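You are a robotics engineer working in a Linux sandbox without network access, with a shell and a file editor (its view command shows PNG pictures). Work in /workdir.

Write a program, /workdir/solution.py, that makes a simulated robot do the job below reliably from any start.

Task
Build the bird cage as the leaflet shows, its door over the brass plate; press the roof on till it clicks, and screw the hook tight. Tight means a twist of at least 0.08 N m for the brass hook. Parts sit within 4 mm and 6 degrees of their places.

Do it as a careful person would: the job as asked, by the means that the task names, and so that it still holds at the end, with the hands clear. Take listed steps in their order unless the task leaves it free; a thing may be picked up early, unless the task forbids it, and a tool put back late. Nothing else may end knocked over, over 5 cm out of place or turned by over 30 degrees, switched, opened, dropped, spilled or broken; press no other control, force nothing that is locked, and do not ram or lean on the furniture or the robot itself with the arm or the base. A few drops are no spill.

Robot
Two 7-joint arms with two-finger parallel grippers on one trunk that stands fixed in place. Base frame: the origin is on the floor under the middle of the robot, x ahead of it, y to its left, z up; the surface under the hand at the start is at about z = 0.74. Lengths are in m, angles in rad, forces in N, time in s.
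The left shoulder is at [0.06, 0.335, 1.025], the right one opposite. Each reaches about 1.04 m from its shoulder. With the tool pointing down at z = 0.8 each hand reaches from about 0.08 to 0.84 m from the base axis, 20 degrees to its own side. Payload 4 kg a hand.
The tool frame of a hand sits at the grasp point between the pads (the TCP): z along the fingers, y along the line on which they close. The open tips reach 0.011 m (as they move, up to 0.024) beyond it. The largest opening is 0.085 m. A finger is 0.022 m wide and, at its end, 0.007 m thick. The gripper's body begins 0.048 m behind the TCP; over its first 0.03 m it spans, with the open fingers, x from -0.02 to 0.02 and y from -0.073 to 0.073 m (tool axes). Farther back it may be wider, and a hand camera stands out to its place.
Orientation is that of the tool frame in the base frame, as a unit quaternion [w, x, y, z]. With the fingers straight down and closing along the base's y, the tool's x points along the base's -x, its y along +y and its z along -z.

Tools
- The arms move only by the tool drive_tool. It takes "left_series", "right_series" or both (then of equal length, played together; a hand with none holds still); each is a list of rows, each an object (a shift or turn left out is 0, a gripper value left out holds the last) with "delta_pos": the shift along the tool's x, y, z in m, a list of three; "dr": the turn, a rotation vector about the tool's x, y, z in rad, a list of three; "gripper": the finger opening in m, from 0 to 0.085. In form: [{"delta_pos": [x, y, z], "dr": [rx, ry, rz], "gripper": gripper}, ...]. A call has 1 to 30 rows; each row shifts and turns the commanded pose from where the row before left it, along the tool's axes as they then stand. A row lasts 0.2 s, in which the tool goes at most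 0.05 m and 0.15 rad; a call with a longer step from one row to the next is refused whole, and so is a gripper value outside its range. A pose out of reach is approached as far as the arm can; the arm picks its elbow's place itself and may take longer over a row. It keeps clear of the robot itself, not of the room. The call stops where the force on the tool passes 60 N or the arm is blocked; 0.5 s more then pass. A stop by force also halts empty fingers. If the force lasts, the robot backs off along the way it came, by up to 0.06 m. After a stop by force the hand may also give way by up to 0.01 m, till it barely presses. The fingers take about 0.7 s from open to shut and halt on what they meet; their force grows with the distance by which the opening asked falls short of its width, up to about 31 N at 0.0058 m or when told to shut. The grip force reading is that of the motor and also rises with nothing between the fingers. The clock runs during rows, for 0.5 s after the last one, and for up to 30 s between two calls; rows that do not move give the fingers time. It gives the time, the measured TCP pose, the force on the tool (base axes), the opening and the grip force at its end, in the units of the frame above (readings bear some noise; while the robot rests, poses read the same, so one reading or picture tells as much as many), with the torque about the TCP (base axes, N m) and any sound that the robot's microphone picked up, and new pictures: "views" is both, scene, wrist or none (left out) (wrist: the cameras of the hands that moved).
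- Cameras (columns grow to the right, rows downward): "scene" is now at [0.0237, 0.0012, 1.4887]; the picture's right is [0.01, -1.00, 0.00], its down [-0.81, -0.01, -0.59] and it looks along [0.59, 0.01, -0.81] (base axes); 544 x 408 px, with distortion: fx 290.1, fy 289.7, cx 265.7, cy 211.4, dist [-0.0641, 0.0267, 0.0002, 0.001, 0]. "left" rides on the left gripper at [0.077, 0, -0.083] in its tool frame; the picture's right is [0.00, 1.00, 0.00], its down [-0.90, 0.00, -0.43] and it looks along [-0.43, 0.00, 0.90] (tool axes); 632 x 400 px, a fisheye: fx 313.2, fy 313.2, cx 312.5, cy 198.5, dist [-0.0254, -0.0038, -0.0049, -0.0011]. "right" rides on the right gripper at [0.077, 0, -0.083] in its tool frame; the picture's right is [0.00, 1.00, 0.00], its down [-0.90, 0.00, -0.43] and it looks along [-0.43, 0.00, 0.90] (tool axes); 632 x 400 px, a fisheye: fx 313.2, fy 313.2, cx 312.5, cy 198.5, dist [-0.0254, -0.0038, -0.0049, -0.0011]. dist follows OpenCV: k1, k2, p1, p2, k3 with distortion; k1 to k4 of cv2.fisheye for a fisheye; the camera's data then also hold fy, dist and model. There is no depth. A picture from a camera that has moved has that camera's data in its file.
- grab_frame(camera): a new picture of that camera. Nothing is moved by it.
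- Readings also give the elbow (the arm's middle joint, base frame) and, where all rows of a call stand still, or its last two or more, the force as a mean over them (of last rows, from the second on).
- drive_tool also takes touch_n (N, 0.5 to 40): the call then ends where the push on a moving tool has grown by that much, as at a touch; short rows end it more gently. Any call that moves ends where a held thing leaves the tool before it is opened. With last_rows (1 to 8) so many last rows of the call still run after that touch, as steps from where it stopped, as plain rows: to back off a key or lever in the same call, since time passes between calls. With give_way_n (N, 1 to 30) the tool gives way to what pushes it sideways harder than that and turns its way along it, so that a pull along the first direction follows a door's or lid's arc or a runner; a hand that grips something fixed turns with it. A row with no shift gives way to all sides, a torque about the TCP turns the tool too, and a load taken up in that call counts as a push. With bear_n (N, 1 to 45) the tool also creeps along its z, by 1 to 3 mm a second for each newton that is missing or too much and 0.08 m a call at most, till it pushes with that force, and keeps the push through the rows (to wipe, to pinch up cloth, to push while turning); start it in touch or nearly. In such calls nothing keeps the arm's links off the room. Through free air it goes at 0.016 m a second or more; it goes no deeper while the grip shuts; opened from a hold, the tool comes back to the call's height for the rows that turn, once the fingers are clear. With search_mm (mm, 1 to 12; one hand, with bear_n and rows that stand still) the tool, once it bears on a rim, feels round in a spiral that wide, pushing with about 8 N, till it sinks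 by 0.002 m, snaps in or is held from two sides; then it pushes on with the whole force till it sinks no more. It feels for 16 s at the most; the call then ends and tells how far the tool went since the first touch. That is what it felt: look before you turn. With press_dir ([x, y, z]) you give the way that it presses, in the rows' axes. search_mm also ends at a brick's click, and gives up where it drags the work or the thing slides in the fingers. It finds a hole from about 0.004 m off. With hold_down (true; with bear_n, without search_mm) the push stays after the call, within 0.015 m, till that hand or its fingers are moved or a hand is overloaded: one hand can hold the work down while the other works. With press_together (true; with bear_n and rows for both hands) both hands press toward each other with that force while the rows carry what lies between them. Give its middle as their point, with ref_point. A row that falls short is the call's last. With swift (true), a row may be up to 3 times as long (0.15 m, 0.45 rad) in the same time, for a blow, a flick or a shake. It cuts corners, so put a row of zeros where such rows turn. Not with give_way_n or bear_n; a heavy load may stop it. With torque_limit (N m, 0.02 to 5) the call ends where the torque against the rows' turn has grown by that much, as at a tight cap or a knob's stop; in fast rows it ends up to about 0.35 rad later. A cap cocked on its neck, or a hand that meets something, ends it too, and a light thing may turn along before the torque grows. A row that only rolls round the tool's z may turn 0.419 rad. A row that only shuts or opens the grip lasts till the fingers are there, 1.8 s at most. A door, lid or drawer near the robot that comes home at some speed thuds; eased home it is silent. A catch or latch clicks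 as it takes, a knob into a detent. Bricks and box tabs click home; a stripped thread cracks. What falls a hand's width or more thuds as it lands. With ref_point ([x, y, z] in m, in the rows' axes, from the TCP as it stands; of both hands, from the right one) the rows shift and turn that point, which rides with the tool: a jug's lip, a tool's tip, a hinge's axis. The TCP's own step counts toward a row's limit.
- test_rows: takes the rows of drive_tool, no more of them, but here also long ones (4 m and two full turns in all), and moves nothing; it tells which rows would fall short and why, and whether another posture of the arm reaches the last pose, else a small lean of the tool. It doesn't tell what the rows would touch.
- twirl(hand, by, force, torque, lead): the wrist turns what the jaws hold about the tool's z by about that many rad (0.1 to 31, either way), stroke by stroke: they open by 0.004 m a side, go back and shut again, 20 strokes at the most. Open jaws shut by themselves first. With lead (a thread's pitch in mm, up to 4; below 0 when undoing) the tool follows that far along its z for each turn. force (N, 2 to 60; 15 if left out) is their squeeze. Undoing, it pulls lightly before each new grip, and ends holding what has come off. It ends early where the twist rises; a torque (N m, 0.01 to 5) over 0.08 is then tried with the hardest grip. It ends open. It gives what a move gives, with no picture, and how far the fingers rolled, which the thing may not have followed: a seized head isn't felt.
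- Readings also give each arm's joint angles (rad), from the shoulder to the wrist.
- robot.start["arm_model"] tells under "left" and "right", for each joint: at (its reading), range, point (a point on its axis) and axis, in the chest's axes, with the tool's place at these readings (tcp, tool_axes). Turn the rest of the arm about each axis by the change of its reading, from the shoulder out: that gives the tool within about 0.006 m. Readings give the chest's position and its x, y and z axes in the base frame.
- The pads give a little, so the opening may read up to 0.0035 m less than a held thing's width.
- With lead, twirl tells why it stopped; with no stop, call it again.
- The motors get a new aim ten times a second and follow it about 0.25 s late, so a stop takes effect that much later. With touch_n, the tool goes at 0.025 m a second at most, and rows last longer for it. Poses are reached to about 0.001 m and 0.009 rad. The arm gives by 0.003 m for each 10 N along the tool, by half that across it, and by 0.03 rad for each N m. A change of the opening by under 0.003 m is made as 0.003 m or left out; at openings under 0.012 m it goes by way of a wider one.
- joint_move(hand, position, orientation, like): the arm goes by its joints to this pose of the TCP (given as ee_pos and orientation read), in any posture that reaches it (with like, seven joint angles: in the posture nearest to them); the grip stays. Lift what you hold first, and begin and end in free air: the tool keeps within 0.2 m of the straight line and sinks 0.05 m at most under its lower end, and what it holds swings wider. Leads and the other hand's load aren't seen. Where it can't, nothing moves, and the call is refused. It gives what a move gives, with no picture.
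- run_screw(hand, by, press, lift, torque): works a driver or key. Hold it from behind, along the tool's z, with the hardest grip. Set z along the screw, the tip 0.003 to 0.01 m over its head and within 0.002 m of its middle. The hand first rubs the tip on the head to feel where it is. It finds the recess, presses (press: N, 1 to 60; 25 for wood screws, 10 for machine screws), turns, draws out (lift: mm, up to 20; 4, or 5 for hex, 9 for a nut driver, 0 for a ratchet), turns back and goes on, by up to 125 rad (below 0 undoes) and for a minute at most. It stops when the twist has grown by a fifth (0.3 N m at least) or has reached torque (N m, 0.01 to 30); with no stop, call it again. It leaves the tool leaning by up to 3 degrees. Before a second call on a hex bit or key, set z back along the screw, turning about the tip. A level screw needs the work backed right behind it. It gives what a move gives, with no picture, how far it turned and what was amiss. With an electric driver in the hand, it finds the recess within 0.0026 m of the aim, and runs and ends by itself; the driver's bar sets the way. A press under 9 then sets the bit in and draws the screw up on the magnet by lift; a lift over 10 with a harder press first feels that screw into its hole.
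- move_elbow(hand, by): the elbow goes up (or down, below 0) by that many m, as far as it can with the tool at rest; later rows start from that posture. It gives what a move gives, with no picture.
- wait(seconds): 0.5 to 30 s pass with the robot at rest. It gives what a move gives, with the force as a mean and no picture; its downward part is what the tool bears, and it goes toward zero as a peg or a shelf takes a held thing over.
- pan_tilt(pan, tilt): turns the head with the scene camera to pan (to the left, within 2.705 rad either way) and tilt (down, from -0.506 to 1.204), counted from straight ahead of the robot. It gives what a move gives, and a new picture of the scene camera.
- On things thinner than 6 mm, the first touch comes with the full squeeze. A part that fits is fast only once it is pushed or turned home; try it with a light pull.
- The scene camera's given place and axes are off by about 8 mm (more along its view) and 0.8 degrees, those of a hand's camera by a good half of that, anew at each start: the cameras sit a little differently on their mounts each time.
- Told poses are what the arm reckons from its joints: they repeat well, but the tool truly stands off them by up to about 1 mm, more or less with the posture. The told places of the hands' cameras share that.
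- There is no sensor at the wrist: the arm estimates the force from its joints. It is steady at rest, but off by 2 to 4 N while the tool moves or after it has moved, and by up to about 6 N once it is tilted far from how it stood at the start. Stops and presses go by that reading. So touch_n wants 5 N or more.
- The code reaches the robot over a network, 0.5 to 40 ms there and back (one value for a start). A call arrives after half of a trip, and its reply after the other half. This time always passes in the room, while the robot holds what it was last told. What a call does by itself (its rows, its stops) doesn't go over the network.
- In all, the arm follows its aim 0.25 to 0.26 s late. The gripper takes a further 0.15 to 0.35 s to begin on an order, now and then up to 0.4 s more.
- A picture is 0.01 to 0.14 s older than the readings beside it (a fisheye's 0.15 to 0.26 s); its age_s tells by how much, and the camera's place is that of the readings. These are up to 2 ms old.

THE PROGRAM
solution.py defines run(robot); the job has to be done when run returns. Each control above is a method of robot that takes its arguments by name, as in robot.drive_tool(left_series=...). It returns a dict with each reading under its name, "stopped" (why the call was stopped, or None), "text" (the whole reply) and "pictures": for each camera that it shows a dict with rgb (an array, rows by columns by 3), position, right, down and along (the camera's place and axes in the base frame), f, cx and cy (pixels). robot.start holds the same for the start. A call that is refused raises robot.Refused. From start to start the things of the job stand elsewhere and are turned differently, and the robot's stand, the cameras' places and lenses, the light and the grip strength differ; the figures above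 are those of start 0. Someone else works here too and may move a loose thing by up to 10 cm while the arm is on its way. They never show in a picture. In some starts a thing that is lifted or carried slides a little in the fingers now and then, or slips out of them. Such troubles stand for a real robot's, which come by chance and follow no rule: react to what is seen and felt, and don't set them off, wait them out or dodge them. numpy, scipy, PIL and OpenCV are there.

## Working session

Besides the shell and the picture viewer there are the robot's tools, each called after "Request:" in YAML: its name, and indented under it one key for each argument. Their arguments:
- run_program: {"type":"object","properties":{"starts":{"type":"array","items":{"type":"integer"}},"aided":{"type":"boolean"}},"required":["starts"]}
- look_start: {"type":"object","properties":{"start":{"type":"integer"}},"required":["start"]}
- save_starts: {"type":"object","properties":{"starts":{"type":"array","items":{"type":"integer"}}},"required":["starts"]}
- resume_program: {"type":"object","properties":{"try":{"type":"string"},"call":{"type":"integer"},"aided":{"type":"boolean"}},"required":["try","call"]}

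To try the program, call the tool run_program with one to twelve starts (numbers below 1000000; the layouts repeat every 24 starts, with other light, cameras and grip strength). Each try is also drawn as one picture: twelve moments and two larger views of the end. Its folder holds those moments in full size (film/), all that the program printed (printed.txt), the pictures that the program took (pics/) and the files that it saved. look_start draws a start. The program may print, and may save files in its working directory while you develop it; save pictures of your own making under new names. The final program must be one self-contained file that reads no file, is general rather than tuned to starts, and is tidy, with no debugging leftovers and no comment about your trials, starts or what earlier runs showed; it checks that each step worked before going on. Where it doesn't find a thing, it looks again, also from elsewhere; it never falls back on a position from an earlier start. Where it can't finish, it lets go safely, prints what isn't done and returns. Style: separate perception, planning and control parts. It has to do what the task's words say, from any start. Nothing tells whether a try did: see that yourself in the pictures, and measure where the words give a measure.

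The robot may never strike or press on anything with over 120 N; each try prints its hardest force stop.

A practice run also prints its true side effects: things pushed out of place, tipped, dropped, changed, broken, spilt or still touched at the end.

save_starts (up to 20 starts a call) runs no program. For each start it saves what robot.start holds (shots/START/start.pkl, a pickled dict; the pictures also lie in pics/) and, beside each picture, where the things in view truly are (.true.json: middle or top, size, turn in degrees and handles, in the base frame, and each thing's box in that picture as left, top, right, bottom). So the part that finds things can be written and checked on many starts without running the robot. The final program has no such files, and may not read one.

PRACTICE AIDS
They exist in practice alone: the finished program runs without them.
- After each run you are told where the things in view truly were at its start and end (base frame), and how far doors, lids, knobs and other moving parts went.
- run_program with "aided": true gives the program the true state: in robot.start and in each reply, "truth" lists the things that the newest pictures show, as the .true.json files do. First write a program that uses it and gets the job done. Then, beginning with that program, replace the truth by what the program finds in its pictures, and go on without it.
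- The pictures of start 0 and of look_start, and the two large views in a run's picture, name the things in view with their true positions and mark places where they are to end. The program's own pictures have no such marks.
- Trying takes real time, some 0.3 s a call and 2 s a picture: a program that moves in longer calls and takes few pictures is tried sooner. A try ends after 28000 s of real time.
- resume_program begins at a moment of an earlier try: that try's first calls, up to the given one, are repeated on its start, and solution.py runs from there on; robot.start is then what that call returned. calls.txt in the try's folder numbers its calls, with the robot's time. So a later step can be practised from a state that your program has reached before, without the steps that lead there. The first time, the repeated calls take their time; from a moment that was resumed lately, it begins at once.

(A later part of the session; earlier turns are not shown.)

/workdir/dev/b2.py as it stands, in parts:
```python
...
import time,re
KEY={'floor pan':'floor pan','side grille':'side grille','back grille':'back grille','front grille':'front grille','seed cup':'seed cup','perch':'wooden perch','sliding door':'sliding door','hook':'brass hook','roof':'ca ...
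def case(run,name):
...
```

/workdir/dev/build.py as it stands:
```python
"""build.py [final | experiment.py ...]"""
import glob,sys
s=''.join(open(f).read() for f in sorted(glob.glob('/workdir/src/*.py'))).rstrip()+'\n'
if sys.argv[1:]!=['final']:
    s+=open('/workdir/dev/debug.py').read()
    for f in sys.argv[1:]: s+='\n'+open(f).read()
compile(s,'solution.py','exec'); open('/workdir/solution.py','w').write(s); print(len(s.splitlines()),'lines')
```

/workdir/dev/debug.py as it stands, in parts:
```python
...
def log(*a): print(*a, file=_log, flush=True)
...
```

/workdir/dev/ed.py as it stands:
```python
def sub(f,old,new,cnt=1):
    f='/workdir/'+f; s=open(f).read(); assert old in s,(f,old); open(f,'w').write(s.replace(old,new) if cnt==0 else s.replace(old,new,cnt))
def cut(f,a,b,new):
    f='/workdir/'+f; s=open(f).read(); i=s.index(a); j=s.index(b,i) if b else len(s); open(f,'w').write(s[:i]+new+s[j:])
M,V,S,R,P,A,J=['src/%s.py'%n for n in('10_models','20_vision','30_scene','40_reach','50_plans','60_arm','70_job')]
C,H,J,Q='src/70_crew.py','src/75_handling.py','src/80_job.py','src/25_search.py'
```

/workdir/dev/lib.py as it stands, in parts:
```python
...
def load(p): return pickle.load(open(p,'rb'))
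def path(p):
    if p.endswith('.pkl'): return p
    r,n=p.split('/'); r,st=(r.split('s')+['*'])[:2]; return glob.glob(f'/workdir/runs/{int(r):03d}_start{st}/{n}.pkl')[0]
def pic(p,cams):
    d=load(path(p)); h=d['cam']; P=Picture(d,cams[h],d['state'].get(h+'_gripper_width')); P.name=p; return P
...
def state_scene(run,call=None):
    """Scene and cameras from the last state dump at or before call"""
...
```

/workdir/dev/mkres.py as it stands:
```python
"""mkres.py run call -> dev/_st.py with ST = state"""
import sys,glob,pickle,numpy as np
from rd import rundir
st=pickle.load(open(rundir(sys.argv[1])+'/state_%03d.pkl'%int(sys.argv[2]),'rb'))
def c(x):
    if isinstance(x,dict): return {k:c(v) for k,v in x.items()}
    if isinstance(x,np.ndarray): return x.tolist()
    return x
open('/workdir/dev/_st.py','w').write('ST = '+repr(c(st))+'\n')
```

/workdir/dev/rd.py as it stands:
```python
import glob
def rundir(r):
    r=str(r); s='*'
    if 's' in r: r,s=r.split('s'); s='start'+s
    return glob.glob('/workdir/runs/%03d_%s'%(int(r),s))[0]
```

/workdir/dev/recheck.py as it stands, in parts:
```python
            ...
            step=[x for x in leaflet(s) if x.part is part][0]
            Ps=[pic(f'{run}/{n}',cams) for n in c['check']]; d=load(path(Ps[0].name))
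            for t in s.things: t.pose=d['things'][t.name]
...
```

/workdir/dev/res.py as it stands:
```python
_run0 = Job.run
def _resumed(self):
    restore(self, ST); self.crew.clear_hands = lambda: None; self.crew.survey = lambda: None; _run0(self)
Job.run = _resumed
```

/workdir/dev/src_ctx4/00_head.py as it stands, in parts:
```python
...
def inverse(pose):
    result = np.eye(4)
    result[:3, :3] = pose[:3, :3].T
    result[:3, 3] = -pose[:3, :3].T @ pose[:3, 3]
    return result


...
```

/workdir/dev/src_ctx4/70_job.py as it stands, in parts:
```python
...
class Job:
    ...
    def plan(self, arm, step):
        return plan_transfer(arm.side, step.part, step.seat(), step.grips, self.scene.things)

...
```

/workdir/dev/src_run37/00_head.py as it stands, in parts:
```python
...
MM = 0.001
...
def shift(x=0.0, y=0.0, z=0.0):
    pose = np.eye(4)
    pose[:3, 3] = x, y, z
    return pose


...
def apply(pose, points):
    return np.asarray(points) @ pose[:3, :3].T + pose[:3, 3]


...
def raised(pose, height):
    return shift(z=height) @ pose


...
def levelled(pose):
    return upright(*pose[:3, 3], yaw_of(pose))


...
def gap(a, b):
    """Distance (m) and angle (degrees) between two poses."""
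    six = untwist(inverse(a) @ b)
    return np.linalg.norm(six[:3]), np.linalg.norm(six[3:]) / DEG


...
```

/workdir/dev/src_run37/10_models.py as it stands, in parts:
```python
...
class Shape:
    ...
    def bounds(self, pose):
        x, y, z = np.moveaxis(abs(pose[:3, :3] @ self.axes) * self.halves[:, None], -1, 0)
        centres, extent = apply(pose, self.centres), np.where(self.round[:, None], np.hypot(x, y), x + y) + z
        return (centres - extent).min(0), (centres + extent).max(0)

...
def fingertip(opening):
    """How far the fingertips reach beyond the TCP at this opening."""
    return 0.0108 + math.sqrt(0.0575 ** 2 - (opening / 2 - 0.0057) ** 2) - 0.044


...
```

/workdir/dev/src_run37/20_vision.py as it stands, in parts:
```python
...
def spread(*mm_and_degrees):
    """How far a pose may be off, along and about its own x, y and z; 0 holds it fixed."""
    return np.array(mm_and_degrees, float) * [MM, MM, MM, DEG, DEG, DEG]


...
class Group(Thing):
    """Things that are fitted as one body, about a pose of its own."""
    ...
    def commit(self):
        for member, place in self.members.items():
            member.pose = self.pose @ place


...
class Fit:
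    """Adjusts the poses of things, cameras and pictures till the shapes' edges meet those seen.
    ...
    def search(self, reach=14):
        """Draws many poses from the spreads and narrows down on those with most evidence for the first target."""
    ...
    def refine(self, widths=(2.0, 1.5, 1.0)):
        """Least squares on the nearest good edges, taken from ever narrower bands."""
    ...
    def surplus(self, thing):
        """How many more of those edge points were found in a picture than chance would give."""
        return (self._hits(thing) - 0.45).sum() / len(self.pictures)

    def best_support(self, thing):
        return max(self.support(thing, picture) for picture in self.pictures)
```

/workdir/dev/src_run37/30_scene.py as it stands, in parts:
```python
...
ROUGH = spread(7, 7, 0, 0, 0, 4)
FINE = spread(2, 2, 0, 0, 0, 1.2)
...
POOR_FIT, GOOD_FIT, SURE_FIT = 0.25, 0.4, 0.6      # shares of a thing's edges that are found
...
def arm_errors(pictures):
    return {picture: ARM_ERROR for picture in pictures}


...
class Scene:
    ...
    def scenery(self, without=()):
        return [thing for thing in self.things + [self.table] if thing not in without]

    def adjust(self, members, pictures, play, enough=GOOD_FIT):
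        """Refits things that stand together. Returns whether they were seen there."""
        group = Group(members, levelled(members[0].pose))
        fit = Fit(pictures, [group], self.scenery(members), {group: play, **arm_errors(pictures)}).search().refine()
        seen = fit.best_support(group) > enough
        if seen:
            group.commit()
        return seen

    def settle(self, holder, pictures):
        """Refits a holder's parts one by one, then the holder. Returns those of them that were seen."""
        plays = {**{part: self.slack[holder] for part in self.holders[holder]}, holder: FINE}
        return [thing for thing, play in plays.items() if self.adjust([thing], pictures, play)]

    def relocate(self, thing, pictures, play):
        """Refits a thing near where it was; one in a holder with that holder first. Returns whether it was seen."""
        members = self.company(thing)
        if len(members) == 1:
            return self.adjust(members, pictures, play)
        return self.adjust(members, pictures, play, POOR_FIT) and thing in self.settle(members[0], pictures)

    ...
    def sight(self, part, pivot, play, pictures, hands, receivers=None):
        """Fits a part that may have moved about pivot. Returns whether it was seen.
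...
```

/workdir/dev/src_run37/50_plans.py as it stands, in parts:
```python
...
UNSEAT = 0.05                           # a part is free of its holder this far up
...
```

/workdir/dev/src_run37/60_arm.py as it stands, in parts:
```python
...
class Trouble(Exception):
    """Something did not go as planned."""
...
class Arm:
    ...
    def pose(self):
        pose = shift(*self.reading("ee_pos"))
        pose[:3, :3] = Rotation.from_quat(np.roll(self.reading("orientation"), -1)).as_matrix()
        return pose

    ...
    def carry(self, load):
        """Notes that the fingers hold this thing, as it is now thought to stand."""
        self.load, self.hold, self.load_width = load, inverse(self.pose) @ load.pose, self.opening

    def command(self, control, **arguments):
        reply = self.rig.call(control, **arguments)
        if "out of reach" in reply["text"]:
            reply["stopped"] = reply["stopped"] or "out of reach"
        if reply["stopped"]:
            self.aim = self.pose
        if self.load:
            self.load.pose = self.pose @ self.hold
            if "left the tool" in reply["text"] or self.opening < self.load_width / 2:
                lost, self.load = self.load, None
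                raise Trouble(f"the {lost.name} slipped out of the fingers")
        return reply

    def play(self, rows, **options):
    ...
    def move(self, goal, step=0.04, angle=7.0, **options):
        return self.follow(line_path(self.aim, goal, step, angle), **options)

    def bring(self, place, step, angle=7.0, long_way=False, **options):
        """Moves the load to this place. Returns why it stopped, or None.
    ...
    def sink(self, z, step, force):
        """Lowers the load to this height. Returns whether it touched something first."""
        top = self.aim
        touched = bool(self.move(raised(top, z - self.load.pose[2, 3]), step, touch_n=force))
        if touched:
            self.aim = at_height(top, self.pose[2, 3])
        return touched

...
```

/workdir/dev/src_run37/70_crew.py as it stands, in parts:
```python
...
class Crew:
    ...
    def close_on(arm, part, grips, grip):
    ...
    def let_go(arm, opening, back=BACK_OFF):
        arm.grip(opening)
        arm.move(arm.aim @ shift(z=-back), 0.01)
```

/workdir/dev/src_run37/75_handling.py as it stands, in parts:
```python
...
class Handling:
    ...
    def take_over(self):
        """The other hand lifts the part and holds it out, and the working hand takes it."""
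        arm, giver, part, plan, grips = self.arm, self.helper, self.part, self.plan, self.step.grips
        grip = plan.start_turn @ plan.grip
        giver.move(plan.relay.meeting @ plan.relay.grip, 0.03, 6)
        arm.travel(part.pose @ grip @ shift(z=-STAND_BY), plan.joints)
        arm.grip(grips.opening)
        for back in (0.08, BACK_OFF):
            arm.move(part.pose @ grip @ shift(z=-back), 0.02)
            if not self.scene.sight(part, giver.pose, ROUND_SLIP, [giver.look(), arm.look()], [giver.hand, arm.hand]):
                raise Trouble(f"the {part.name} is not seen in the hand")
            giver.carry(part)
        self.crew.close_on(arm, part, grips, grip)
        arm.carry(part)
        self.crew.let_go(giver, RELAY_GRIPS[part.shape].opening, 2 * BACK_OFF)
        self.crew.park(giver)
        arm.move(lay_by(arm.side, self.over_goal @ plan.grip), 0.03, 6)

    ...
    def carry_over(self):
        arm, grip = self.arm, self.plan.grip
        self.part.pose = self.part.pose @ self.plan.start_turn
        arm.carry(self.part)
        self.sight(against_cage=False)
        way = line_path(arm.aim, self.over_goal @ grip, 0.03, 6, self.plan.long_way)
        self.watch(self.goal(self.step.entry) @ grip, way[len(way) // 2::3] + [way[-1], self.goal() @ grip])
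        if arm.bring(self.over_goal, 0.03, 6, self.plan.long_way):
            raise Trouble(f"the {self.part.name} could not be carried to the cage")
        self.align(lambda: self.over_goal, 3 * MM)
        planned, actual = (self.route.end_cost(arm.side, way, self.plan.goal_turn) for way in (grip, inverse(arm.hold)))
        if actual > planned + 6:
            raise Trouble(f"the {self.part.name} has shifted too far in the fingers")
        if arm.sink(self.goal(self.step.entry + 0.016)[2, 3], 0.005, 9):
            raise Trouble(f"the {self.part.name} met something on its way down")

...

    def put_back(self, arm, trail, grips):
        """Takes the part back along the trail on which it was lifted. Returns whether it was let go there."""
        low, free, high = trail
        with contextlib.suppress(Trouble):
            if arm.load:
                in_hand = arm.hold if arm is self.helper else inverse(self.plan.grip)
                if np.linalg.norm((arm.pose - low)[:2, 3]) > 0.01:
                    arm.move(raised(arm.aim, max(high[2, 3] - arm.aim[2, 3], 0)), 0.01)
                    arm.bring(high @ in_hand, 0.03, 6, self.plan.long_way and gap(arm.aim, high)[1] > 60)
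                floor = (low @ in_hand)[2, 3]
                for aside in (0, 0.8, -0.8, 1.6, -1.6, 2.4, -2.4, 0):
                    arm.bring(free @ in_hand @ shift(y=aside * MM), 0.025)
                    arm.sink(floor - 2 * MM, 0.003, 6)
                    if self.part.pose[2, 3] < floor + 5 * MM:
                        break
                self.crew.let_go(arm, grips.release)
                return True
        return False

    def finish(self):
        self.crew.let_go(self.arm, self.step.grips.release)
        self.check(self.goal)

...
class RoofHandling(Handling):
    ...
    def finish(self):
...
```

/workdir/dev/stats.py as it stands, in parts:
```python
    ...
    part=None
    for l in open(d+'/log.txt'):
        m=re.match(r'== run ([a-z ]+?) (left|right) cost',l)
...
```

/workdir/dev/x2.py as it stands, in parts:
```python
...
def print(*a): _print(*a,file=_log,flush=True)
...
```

```bash
cd /workdir; cat > /tmp/e.py <<'EOF'
exec(open('dev/ed.py').read())
sub(A,'''                lost, self.load = self.load, None
                raise Trouble(f"the {lost.name} slipped out of the fingers")
        return reply
''','''                self.note_slip()
        return reply

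    def note_slip(self):
        """The fingers may have closed on the load again, at worst on its very top. Then it still counts as held."""
        load, self.load = self.load, None
        self.command("wait", seconds=0.5)
        if self.opening > 1.5 * MM:
            tips = apply(self.pose, (0, 0, fingertip(self.opening)))
            load.pose = raised(load.pose, tips[2] - load.shape.bounds(load.pose)[1][2])
            self.carry(load)
        raise Trouble(f"the {load.name} slipped {'in' if self.load else 'out of'} the fingers")
''')
cut(H,'''    def put_back(self''','''    def finish(self):''','''    def put_back(self, arm, trail, grips):
        """Takes the part back along the trail on which it was lifted. Returns whether it was let go there."""
        in_hand = self.plan.relay.grip if self.plan.relay else self.plan.grip
        low, free, high = (pose @ inverse(in_hand) for pose in trail)
        with contextlib.suppress(Trouble):
            if arm.load:
                if np.linalg.norm((arm.pose - trail[0])[:2, 3]) > 0.01:
                    arm.move(raised(arm.aim, max(high[2, 3] - self.part.pose[2, 3], 0)), 0.01)
                    arm.bring(high, 0.03, 6, self.plan.long_way and gap(self.part.pose, high)[1] > 60)
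                for aside in (0, 0.8, -0.8, 1.6, -1.6, 2.4, -2.4, 0):
                    arm.bring(free @ shift(y=aside * MM), 0.025)
                    arm.sink(low[2, 3] - UNSEAT, 0.0015, 6)
                    if self.part.pose[2, 3] < low[2, 3] + 5 * MM:
                        break
                self.crew.let_go(arm, grips.release)
                return True
        return False

''')
EOF
python3 /tmp/e.py; sed -n '/def run(self)/,/def take_over/p' src/75_handling.py; grep -n "start_turn" src/75_handling.py
```

```text
    def run(self):
        scene, part, plan = self.scene, self.part, self.plan
        if plan.relay:
            lifter, grips, grip, joints = self.helper, RELAY_GRIPS[part.shape], plan.relay.grip, plan.relay.joints
        else:
            lifter, grips, grip, joints = self.arm, self.route.grips, plan.start_turn @ plan.grip, plan.joints
        self.crew.grasp(lifter, part, grips, grip, joints)
        holder, origin = scene.company(part)[0], part.pose
        trail = way_out(lifter.side, part.shape, origin, grip, self.height)
        scene.take_out(part)
        try:
            self.lift(lifter, trail)
            if plan.relay:
                self.take_over()
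            self.carry_over()
            self.insert()
        except Trouble:
            if self.put_back(lifter, trail, grips):
                scene.put_in(part, holder)
                part.pose = origin
            else:
                scene.lose(part)
            raise
        scene.put_in(part, scene.frame)
        self.finish()

    def lift(self, arm, trail):
        low, free, high = trail
        arm.carry(self.part)
        if arm.follow(line_path(low, free, 0.01) + line_path(free, high, 0.025)):
            raise Trouble(f"the {self.part.name} could not be lifted")

    def take_over(self):
62:            lifter, grips, grip, joints = self.arm, self.route.grips, plan.start_turn @ plan.grip, plan.joints
92:        grip = plan.start_turn @ plan.grip
120:        self.part.pose = self.part.pose @ self.plan.start_turn
```

```bash
cd /workdir; cat > /tmp/e.py <<'EOF'
exec(open('dev/ed.py').read())
sub(H,'''            self.lift(lifter, trail)
            if plan.relay:
                self.take_over()
            self.carry_over()
''','''            if plan.relay:
                lifter.carry(part)
                self.lift(lifter, trail)
                self.take_over()
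            else:
                self.take_hold()
                self.lift(lifter, trail)
            self.carry_over()
''')
sub(H,'''    def lift(self, arm, trail):
        low, free, high = trail
        arm.carry(self.part)
''','''    def take_hold(self):
        """Notes that the working hand holds the part. A part that looks the same when turned counts as turned."""
        self.part.pose = self.part.pose @ self.plan.start_turn
        self.arm.carry(self.part)

    def lift(self, arm, trail):
        low, free, high = trail
''')
sub(H,'''        self.crew.close_on(arm, part, grips, grip)
        arm.carry(part)
''','''        self.crew.close_on(arm, part, grips, grip)
        self.take_hold()
''')
sub(H,'''        self.part.pose = self.part.pose @ self.plan.start_turn
        arm.carry(self.part)
        self.sight(against_cage=False)
''','''        self.sight(against_cage=False)
''')
sub(H,'''        in_hand = self.plan.relay.grip if self.plan.relay else self.plan.grip
        low, free, high = (pose @ inverse(in_hand) for pose in trail)
''','''        low, free, high = (pose @ inverse((self.plan.relay or self.plan).grip) for pose in trail)
''')
cut(S,'''    def adjust(self''','''    def settle(self''','''    def adjust(self, members, pictures, play, enough=GOOD_FIT):
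        """Refits things that stand together. Returns whether they were seen there."""
        start = levelled(members[0].pose)
        group, options = Group(members, start), []
        # The perch's sides fit wherever it has slid along them, so it is tried all along.
        for slide in np.arange(-8, 9) * 0.008 if members == [self.perch] else [0]:
            group.pose = start @ shift(x=slide)
            fit = Fit(pictures, [group], self.scenery(members), {group: play, **arm_errors(pictures)}).search().refine()
            options.append((fit.surplus(group) - abs(slide) / 0.008, fit.best_support(group), group.pose))
        _, support, group.pose = max(options, key=lambda option: option[0])
        if support > enough:
            group.commit()
        return support > enough

''')
EOF
python3 /tmp/e.py; sed -n '80,200p' dev/lib.py | grep -n "def \|FITS" ; cat > dev/pz.py <<'EOF'
"""perch lengthwise test on locate pictures"""
from lib import *
import re
for run in sys.argv[1].split(','):
    L=open(rundir(run)+'/log.txt').read(); i=L.index('== run perch'); names=re.findall(r'#(\d+) (p\d+) \w+ run perch',L[i:])[:2]
    out=[]
    for call,n in names:
        for off in (0,-0.013,0.02,-0.035,0.05):
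            s,cams=state_scene(run,int(call)); P=pic(f'{run}/{n}',cams); d=load(path(P.name))
            for t in s.things: t.pose=d['things'][t.name]
            tr=np.array([t['centre'] for t in d['truth'] if t['name']=='wooden perch'][0])
            s.perch.pose=s.perch.pose@shift(x=off)
            ok=s.adjust([s.perch],[P],s.slack[s.perch_holder])
            out.append('%5.1f%s'%(apply(inverse(s.perch.pose),tr)[0]/MM,'' if ok else '!'))
        out.append('|')
    print(run,*out,flush=True)
EOF
cd dev; (OMP_NUM_THREADS=1 timeout 560 python3 pz.py $(seq -s, -f '37s%g' 48 59) > /tmp/r1.txt 2>&1 & OMP_NUM_THREADS=1 timeout 560 python3 pz.py $(seq -s, -f '36s%g' 24 35) > /tmp/r2.txt 2>&1; wait); cat /tmp/r1.txt /tmp/r2.txt
```

```text
6:def wireframe(P,things,scenery,centre,size,px=440,gain=None,draw=True,label=''):
19:def show(names,n=3,s=1.0,gain=None):
26:def cams0():
29:def toolpose(nm,h):
31:def scene_at(nm,cams=None):
37:def by_key(s): return dict(frame=s.frame, pan=s.pan, rack=s.rack, front=s.front, side1=s.sides[0], side2=s.sides[1], back=s.back, cup1=s.cups[0], cup2=s.cups[1], perch=s.perch, pholder=s.perch_holder, door=s.door, dholder=s.door_holder, roof=s.roof, hook=s.hook)
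38:def shot_scene(n):
42:def shot_pic(n,h):
46:def material_samples(P,s,out):
55:def cams0():
60:def state_scene(run,call=None):
64:    def orth(p):
75:def xyzyaw(T): return 'None' if T is None else '(%.4f %.4f %.4f y%.2f t%.2f)' % (*T[:3, 3], yaw_of(T), tilt_of(T))
76:FITS=[]
78:def _r(self,*a,**k):
79:    r=_ref(self,*a,**k); FITS.append(self); self.poses={t:t.pose for t in self.targets}
83:def fitpics(fit,**k):
37s48   2.0  -0.3  -0.8  -0.6  -0.5 |   0.7   0.6   0.6   0.7   0.7 |
37s49   0.1   0.1   0.1   0.6   0.3 |   1.3   1.2   0.8   1.1   1.0 |
37s50   0.9   0.9   0.3   0.5   0.6 |   1.8   1.7   1.5   1.5   1.5 |
37s51   0.2  -0.8  -0.4  -0.2  -0.2 |  -0.5  -0.2  -0.8  -0.4  -0.8 |
37s52  -0.2   0.4  -0.1   0.1  -0.7 |  -0.1   0.7   0.4   0.6   0.4 |
37s53   1.1   1.8   0.9   1.4   1.2 |   1.0   1.4   1.1   1.4   1.3 |
37s54  -0.9  -0.0  -0.2  -0.3  -1.3 |   0.0   0.2  -0.2   0.1  -0.1 |
37s55  -0.6  -1.1  -1.4  -1.5 -15.9 |   7.9 -11.1   2.9   8.9 -12.0 |
37s56  -1.2  -1.6  -1.8  -1.7  -2.2 |   0.2   0.1   0.0   0.1   0.1 |
37s57  -0.2  -0.6  -0.7  -0.8  -0.3 |   1.2   1.0   1.1   1.0   1.1 |
37s58   0.1  -0.3  -0.4  -0.6  -0.1 |   0.6   0.6   0.3   0.6   0.4 |
37s59   1.2   0.2   1.6  -1.2   0.9 |   1.0   1.0   1.0   1.4   1.2 |
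36s24  -0.9   1.6   1.3   1.1   1.4 |  -0.3  10.7  -0.6  30.2  -0.6 |
36s25   2.5   2.2   1.9   2.0   2.1 |   2.4   2.5   2.5   3.2   2.2 |
36s26  -1.3  -1.3  -1.4  -1.6  -1.5 |   0.2   0.4   0.1   0.6   0.1 |
36s27   0.4   0.2 -21.6!  33.4!   0.3 |   1.0   0.8   0.8   0.9   0.8 |
36s28   0.1   1.0   0.8   0.8   1.1 |  -2.5   1.4   1.1   1.3 -29.8 |
36s29   0.1   0.9   0.3   1.0  -0.1 |   0.2   0.2  -0.2   0.4  -0.4 |
36s30  -0.9  -0.4  -0.7  -0.7  -0.2 |  -4.1   0.5   0.2   0.5   0.3 |
36s31   0.7   0.5   0.2   0.7   0.2 |   2.7  -0.1  -0.6  -0.3  -0.6 |
36s32   1.1   1.1   1.1   0.8   1.4 |  -1.4  -1.1  -1.1  -1.2  -0.7 |
36s33  -1.7  -0.2  -0.9  -1.0  -0.7 |   0.8   0.7   0.6   0.6   0.7 |
36s34  -0.0  -0.2  -0.3  -0.2  -0.1 |   1.1   1.4   1.1   1.7   1.1 |
36s35   0.2   0.7   0.6   0.5   0.5 |   0.5   0.6   0.6   0.9   0.7 |
```

```bash
cd /workdir/dev; cat > pz2.py <<'EOF'
from lib import *
import re
for run in sys.argv[1].split(','):
    L=open(rundir(run)+'/log.txt').read(); i=L.index('== run perch'); names=re.findall(r'#(\d+) (p\d+) \w+ run perch',L[i:])[:2]
    s,cams=state_scene(run,int(names[0][0])); out=[]
    for (call,n),play in zip(names,(ROUGH,FINE)):
        P=pic(f'{run}/{n}',cams); d=load(path(P.name)); tr=np.array([t['centre'] for t in d['truth'] if t['name']=='wooden perch'][0])
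        ok=s.relocate(s.perch,[P],play); out+=[ok,(apply(inverse(s.perch.pose),tr)/MM).round(1)]
    print(run,*out,flush=True)
EOF
OMP_NUM_THREADS=1 timeout 560 python3 pz2.py 37s55,36s30,36s28,36s31,36s24,36s27; cd ..; cd dev; python3 mkres.py 37s51 704; cd ..; python3 dev/build.py dev/_st.py dev/res.py
```

```text
37s55 True [-1.2 -0.7 -1. ] True [ 7.7 -0.2 -1. ]
36s30 True [-0.2 -0.4 -0. ] True [ 0.5 -0.5 -0. ]
36s28 True [1.  0.3 0. ] True [1.1 0.2 0. ]
36s31 True [0.7 0.7 0. ] True [-0.5  0.7  0. ]
36s24 True [-0.5  0.7  0. ] True [-1.   0.6  0. ]
36s27 True [ 0.4 -0.5  0. ] True [ 0.9 -0.4  0. ]
2504 lines
```

Request:
resume_program:
  try: "037_start51"
  call: 704
  aided: true

```text
start 51: the program ran to its end; ended at 1748 s after 97 calls; force stops 0; side effects: none; picture: runs/038_start51/film.png
truly, at the start (base frame, m): side grille middle [0.752, 0.228, 0.832], turned -83.0 degrees; side grille middle [0.806, 0.235, 0.832], turned -83.0 degrees; back grille middle [0.874, 0.243, 0.832], turned -83.0 degrees; front grille middle [0.69, 0.221, 0.832], turned -83.0 degrees; sliding door middle [0.49, -0.328, 0.794], turned -97.0 degrees; floor pan middle [0.545, 0.191, 0.751], turned -80.0 degrees; wooden perch middle [0.506, 0.38, 0.772], turned -74.0 degrees; seed cup middle [0.538, -0.191, 0.755], turned -88.0 degrees; seed cup middle [0.466, -0.14, 0.755], turned -93.0 degrees; cage roof middle [0.722, -0.27, 0.771], turned -97.0 degrees; brass hook middle [0.491, -0.399, 0.79], turned -7.0 degrees; perch holder middle [0.506, 0.38, 0.757], turned -74.0 degrees; cage frame middle [0.615, -0.02, 0.834], turned -90.0 degrees; door holder middle [0.496, -0.354, 0.761], turned -97.0 degrees; grille holder middle [0.779, 0.232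, 0.765], turned -83.0 degrees
truly, at the end (base frame, m): side grille middle [0.616, -0.107, 0.844], turned 0.0 degrees; side grille middle [0.615, 0.068, 0.844], turned -180.0 degrees; back grille middle [0.69, -0.02, 0.844], turned 90.0 degrees; front grille middle [0.515, -0.02, 0.844], turned -90.0 degrees; sliding door middle [0.505, -0.02, 0.822], turned -90.0 degrees; floor pan middle [0.614, -0.02, 0.769], turned -90.0 degrees; wooden perch middle [0.615, -0.019, 0.846], turned -90.0 degrees; seed cup middle [0.685, -0.063, 0.857], turned 162.0 degrees; seed cup middle [0.685, 0.023, 0.857], turned -32.0 degrees; cage roof middle [0.615, -0.02, 0.952], turned -90.0 degrees; brass hook middle [0.615, -0.02, 1.004], turned 2.0 degrees; door holder middle [0.496, -0.354, 0.761], turned -96.0 degrees; perch holder middle [0.506, 0.38, 0.757], turned -74.0 degrees
Trouble: the hook slipped in the fingers.
The hook is in place.
The cage is built, the roof has clicked and the hook is tight.
```

```bash
cd /workdir/dev; cat > /tmp/pert.py <<'EOF'
def SIGHT(s,step,part,tool,Ps,hand,against,memo):
    if not memo: memo[1]=1; part.pose=part.pose@shift(x=float(os.environ['OFF'])*MM)
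    return s.sight(part,tool,step.slip,Ps,hand,step.receivers if against else None)
EOF
for o in 8 -12; do OFF=$o OMP_NUM_THREADS=1 timeout 280 python3 replay.py 37 48,49,50,52,53,54 perch /tmp/pert.py | grep -v 'LOWERED\|CHECK' | awk '/perch/{printf "\n%s ",$1; next} {printf "| %s %s%s ",$2,$4,$5}'; echo; done
```

```text
37s48 | True [7.9 | True [7.2 | True [6.2 | True [6.6 
37s49 | True [6.8 | True [2.1 | True [0.1 | True [-0.2-0.7 | True [0.3 | True [0.6 
37s50 | True [7.5 | True [6.8 | True [6.2 | True [5.1 
37s52 | True [7.9 | True [7. | True [4.5 | True [2.8 
37s53 | True [7.2 | True [7.3 | True [9.2 | True [9.4 
37s54 | True [8. | True [8.1 | True [7.2 | True [9.1 

37s48 | True [-11.40.4 | True [-11.20.5 | True [-10.30.8 | True [-9.0.5 
37s49 | True [-11.9-0.2 | True [-9.4-0.7 | True [-9.2-0.8 | True [-7.9-1. | True [-5.6-0.8 | True [-1.8-0.8 
37s50 | True [-12.20.2 | True [-12.50.3 | True [-12.60.6 | True [-12.50.6 
37s52 | True [-12.-0.1 | True [-11.60.1 | True [-10.4-0. | True [-9.50.3 
37s53 | True [-11.1-0. | True [-10.6-0.5 | True [-10.8-0.4 | True [-8.8-0.7 
37s54 | True [-12.0.4 | True [-9.91. | True [-10.0.9 | True [-8.31.3 
```

```bash
cd /workdir; awk '/== run hook/{f=1} f' runs/038_start51/log.txt | sed -n '17,45p' | sed 's/ q \[.*//' | cut -c1-150; cd dev; cat > /tmp/prof.py <<'EOF'
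def SIGHT(s,step,part,tool,Ps,hand,against,memo):
    ok=s.sight(part,tool,step.slip,Ps,hand,step.receivers if against else None)
    start=part.pose; d=load(path(Ps[0].name)); tr=np.array([t['centre'] for t in d['truth'] if t['name']=='wooden perch'][0]); out=[]
    for slide in np.arange(-6,7)*0.003:
        part.pose=start@shift(x=slide)
        f=Fit(Ps,[part],s.scenery()+hand,{part:spread(1.5,0,0,0,0,0)}).refine()
        out.append((f.surplus(part)*len(Ps),apply(inverse(part.pose),tr)[0]/MM))
    m=max(out); print('      PROF',Ps[0].name,'err %5.1f best %5.1f'%(apply(inverse(start),tr)[0]/MM,m[1]),' '.join('%4.1f'%(m[0]-o[0]) for o in out))
    part.pose=start
    return ok
EOF
OMP_NUM_THREADS=1 timeout 500 python3 replay.py 37 48,49,50,52,53,54,56,57 perch /tmp/prof.py | grep 'PROF\|perch l'
```

```text
  #12 r drive 1  [0.4906, -0.3989, 0.8243] F [-0.4, 0.0, 0.8] [0.08, -0.18, -0.16] w 0.0399
  #13 r drive 8 {'touch_n': 9} [0.4907, -0.3984, 0.7845] F [0.7, -0.4, 1.0] [0.13, 0.13, -0.11] w 0.0399
  #14 r drive 1  [0.4907, -0.3984, 0.7844] F [0.8, -0.3, 1.0] [0.11, 0.15, -0.12] w 0.0258
== lift hook 
  #15 r drive 14  [0.4908, -0.3986, 0.8263] F [1.5, -0.3, -1.1] [0.2, 0.24, -0.45] w 0.0049
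      >> stopped in row 6 (right hand): the held thing left the tool; the commanded pose is now the measured one
TROUBLE the hook slipped in the fingers #16
== put_back hook 
  #17 r drive 5  [0.4902, -0.3984, 0.8949] F [-0.2, -0.9, -0.2] [0.15, -0.05, -0.23] w 0.0049
  #18 r drive 30 {'touch_n': 6} [0.4903, -0.3981, 0.8503] F [0.4, -0.5, 0.3] [0.09, -0.01, -0.08] w 0.0049
  #19 r drive 30 {'touch_n': 6} [0.4906, -0.3986, 0.8194] F [-0.6, -0.8, 1.6] [0.27, -0.11, -0.08] w 0.0049
      >> stopped in row 24 (right hand): the force on the tool changed by as much as was asked; the commanded pose now lies on the row's line, as far 
  #20 r drive 1  [0.4906, -0.3986, 0.8194] F [-0.3, -0.8, 1.4] [0.28, -0.12, -0.08] w 0.0338
  #21 r drive 5  [0.4898, -0.3981, 0.8599] F [-0.3, -0.4, -1.9] [0.06, 0.15, -0.18] w 0.0338
== find_again
  #22 r drive 5  [0.4901, -0.398, 1.0304] F [0.1, -1.5, -0.2] [0.27, 0.02, -0.3] w 0.0338
  #23 r drive 2  [0.4902, -0.3983, 1.0723] F [1.6, 0.1, -0.8] [0.07, 0.27, -0.19] w 0.0338
  #24 r joint 0  [0.3299, -0.3802, 1.1395] F [1.6, -0.8, 0.3] [0.37, 0.27, -0.33] w 0.0338
  #25 l drive 1  [0.3301, 0.3799, 1.14] F [1.2, -1.3, 0.0] [0.12, 0.18, -0.01] w 0.0851
  #26 l joint 0  [0.4608, 0.2801, 1.0474] F [-0.4, -0.4, 0.8] [0.05, 0.11, 0.02] w 0.0851
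  #28 p002 left again
  #29 l joint 0  [0.5981, 0.2501, 1.0777] F [-2.7, -1.0, 0.0] [-0.11, -0.32, -0.15] w 0.0851
  #31 p003 left again
  #32 l joint 0  [0.3295, 0.3798, 1.1398] F [0.3, -0.3, 0.7] [0.11, 0.1, -0.02] w 0.0851
  #33 r drive 1  [0.33, -0.3802, 1.1395] F [0.4, -0.4, 0.7] [0.02, 0.0, -0.24] w 0.0847
  #34 r joint 0  [0.4608, -0.2799, 1.0473] F [-0.9, -0.6, -0.8] [0.11, -0.29, -0.14] w 0.0847
  #36 p004 right again
  #37 r joint 0  [0.5987, -0.2502, 1.0766] F [-2.0, 0.2, -1.3] [-0.02, -0.46, -0.28] w 0.0847
  #39 p005 right again
37s48 perch left
      PROF 37s48/p099 err   0.7 best   0.7  6.7  5.0  9.3  8.2  5.1  2.0  0.0  4.2  2.1  5.6  4.2  4.2  1.8
      PROF 37s48/p100 err   1.2 best   1.2 11.4 11.3  8.3 11.1  8.2  5.6  0.0  6.8  6.5  7.0  4.5  7.8 12.3
      PROF 37s48/p102 err   1.5 best   1.6  9.1  9.7  5.4  3.9  6.7  4.9  0.0  3.0  2.4  4.0  4.1  4.4  8.0
      PROF 37s48/p104 err   0.6 best  -0.5 10.8  8.7  5.9  9.8 11.2  5.3  3.2  0.0  8.6  8.4  7.6  8.0 10.6
37s49 perch left
      PROF 37s49/p119 err   1.1 best   1.1  8.6  6.6  5.5 11.3  7.5  6.4  0.0  8.1  2.6  5.1  5.1  6.8  7.3
      PROF 37s49/p120 err  -0.2 best  -0.2 13.8 11.1  9.4  6.7  5.5  4.9  0.0  6.7 11.5 11.7 10.0 14.1 16.7
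      PROF 37s49/p122 err  -0.0 best   2.2  5.2  3.0  5.5  3.3  1.0  0.0  0.3  2.8  5.6 13.6 15.2 11.2 15.0
      PROF 37s49/p124 err  -0.2 best  -0.3  7.4 11.4  6.3  9.8 10.3  2.3  0.0  6.5  8.9  6.6 14.3 13.2 10.7
      PROF 37s49/p126 err  -2.4 best  -2.8 11.7 10.2 12.0  9.4 11.5  2.5  3.1  0.0 11.0  8.6 13.8 13.4 18.1
      PROF 37s49/p128 err  -1.5 best   0.5 10.9 10.6  9.3  3.1  3.3  0.0  4.5  8.7 10.2 14.1 13.1 15.9 14.1
37s50 perch left
      PROF 37s50/p096 err   1.4 best   1.4  9.6  6.6  8.2  9.1 10.1  2.0  0.0  7.9  7.2  7.1  7.2 11.2 10.3
      PROF 37s50/p097 err   1.1 best   1.2 15.1  9.7  8.8  4.4  6.4  0.0  6.4  6.4 11.3 13.2 10.5 11.0 14.6
      PROF 37s50/p099 err   0.8 best   0.8 10.4  9.6  6.6  6.3  6.3  4.2  0.0  7.9  7.5  6.3  7.6 10.2  7.6
      PROF 37s50/p101 err   0.8 best   1.0  8.2  8.8  8.2  6.6  5.2  5.8  0.0  5.1  6.7  4.9 10.0 15.5 14.5
37s52 perch left
      PROF 37s52/p109 err   0.0 best   0.0  3.7  4.6  5.7  4.2  4.1  1.0  0.0  3.9  1.8  2.0  3.6  1.9  0.0
      PROF 37s52/p110 err   0.3 best   0.3 14.2  9.0  9.0  9.0  7.9  5.7  0.0  5.9  7.9 10.9  7.5  9.6 14.4
      PROF 37s52/p112 err   0.7 best   0.7 17.9  9.5 13.6  7.7  9.7 12.3  0.0  5.1  9.4 12.2 16.0 11.3 18.9
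      PROF 37s52/p114 err  -0.5 best  -0.5 13.8  7.4  9.9  6.6  3.8  2.8  1.4  0.0  6.2 10.8  8.2  8.3  7.8
37s53 perch left
      PROF 37s53/p096 err   1.4 best   1.4  7.3  6.4  2.9  4.1  5.5  0.6  0.0  5.9  5.3  6.7  7.5  8.7  5.6
      PROF 37s53/p097 err   0.6 best  -2.8 18.5 15.4 11.4  5.4  4.2  6.2  3.9  7.4  0.0 10.9  9.6 10.7 13.1
      PROF 37s53/p099 err   1.4 best   1.5 14.7 12.5  5.7 12.0  8.2  4.0  0.0  9.2 14.1 10.3  7.2 11.6 15.1
      PROF 37s53/p101 err  -0.0 best  -1.0  9.9  8.5  8.7  4.5  6.0  5.9  0.0  0.2  8.8  8.5 11.3  7.3 14.2
37s54 perch left
      PROF 37s54/p096 err  -0.3 best  -0.3  9.8  9.8 10.3 10.6  8.2  6.5  0.0  8.3  4.2  4.5  5.1  7.5  5.3
      PROF 37s54/p097 err   0.1 best   0.2 10.6  7.0  6.5  5.0  1.4  4.2  0.0  1.3  2.2  6.1  6.6  5.2  5.2
      PROF 37s54/p099 err   0.7 best   0.7 19.5  8.4  7.7 14.9 10.7  5.1  0.0  3.3  7.1 12.9 11.9 13.6 13.9
      PROF 37s54/p101 err   0.5 best   0.5  3.7  9.9 10.4  2.8  0.9  1.7  0.0  2.8  4.0  4.5  7.5  7.6  6.9
37s56 perch left
      PROF 37s56/p100 err  -0.3 best  -6.3  4.4  7.1  7.0  6.0  5.4  0.8  1.0  2.0  0.0  1.6  0.0  2.0  0.0
      PROF 37s56/p101 err   0.1 best   1.2  7.0 11.2  3.9  5.2  3.8  0.0  5.2  2.5  3.6  5.6  7.1  4.6  7.8
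      PROF 37s56/p103 err  -0.4 best  -0.5  7.5  6.5  6.5  8.4  1.7  0.4  0.0  7.0 11.1 10.9  7.1  2.5 12.3
      PROF 37s56/p105 err  -0.4 best  -3.9  5.3  4.8  2.8  4.2  6.8  1.1  2.6  0.0  2.3  4.3  5.3  7.5  1.8
37s57 perch left
      PROF 37s57/p101 err  -1.2 best  -1.2 10.3  7.7  7.6  8.0  7.9  4.4  0.0  0.5  6.6  7.7  5.6  5.0  8.4
      PROF 37s57/p102 err  -0.8 best  -0.9 19.0 14.1 15.9 12.7 11.6  1.2  0.1  0.0  6.9  6.5  4.5 11.4 15.8
      PROF 37s57/p104 err  -0.7 best   1.5 14.9 15.3  8.5 11.0 10.5  0.0  3.2  8.3  6.6  6.3  7.1  8.6 15.5
      PROF 37s57/p106 err  -0.6 best  -0.6 14.0 10.7 12.1 13.7  5.1  4.0  0.0  4.4  4.2  8.8  9.3  4.8 12.3
      PROF 37s57/p108 err  -1.5 best  -5.0  9.4 10.2  4.9  9.7  2.5  0.0  1.5  0.0  6.5  3.0  2.7  1.4  7.5
```

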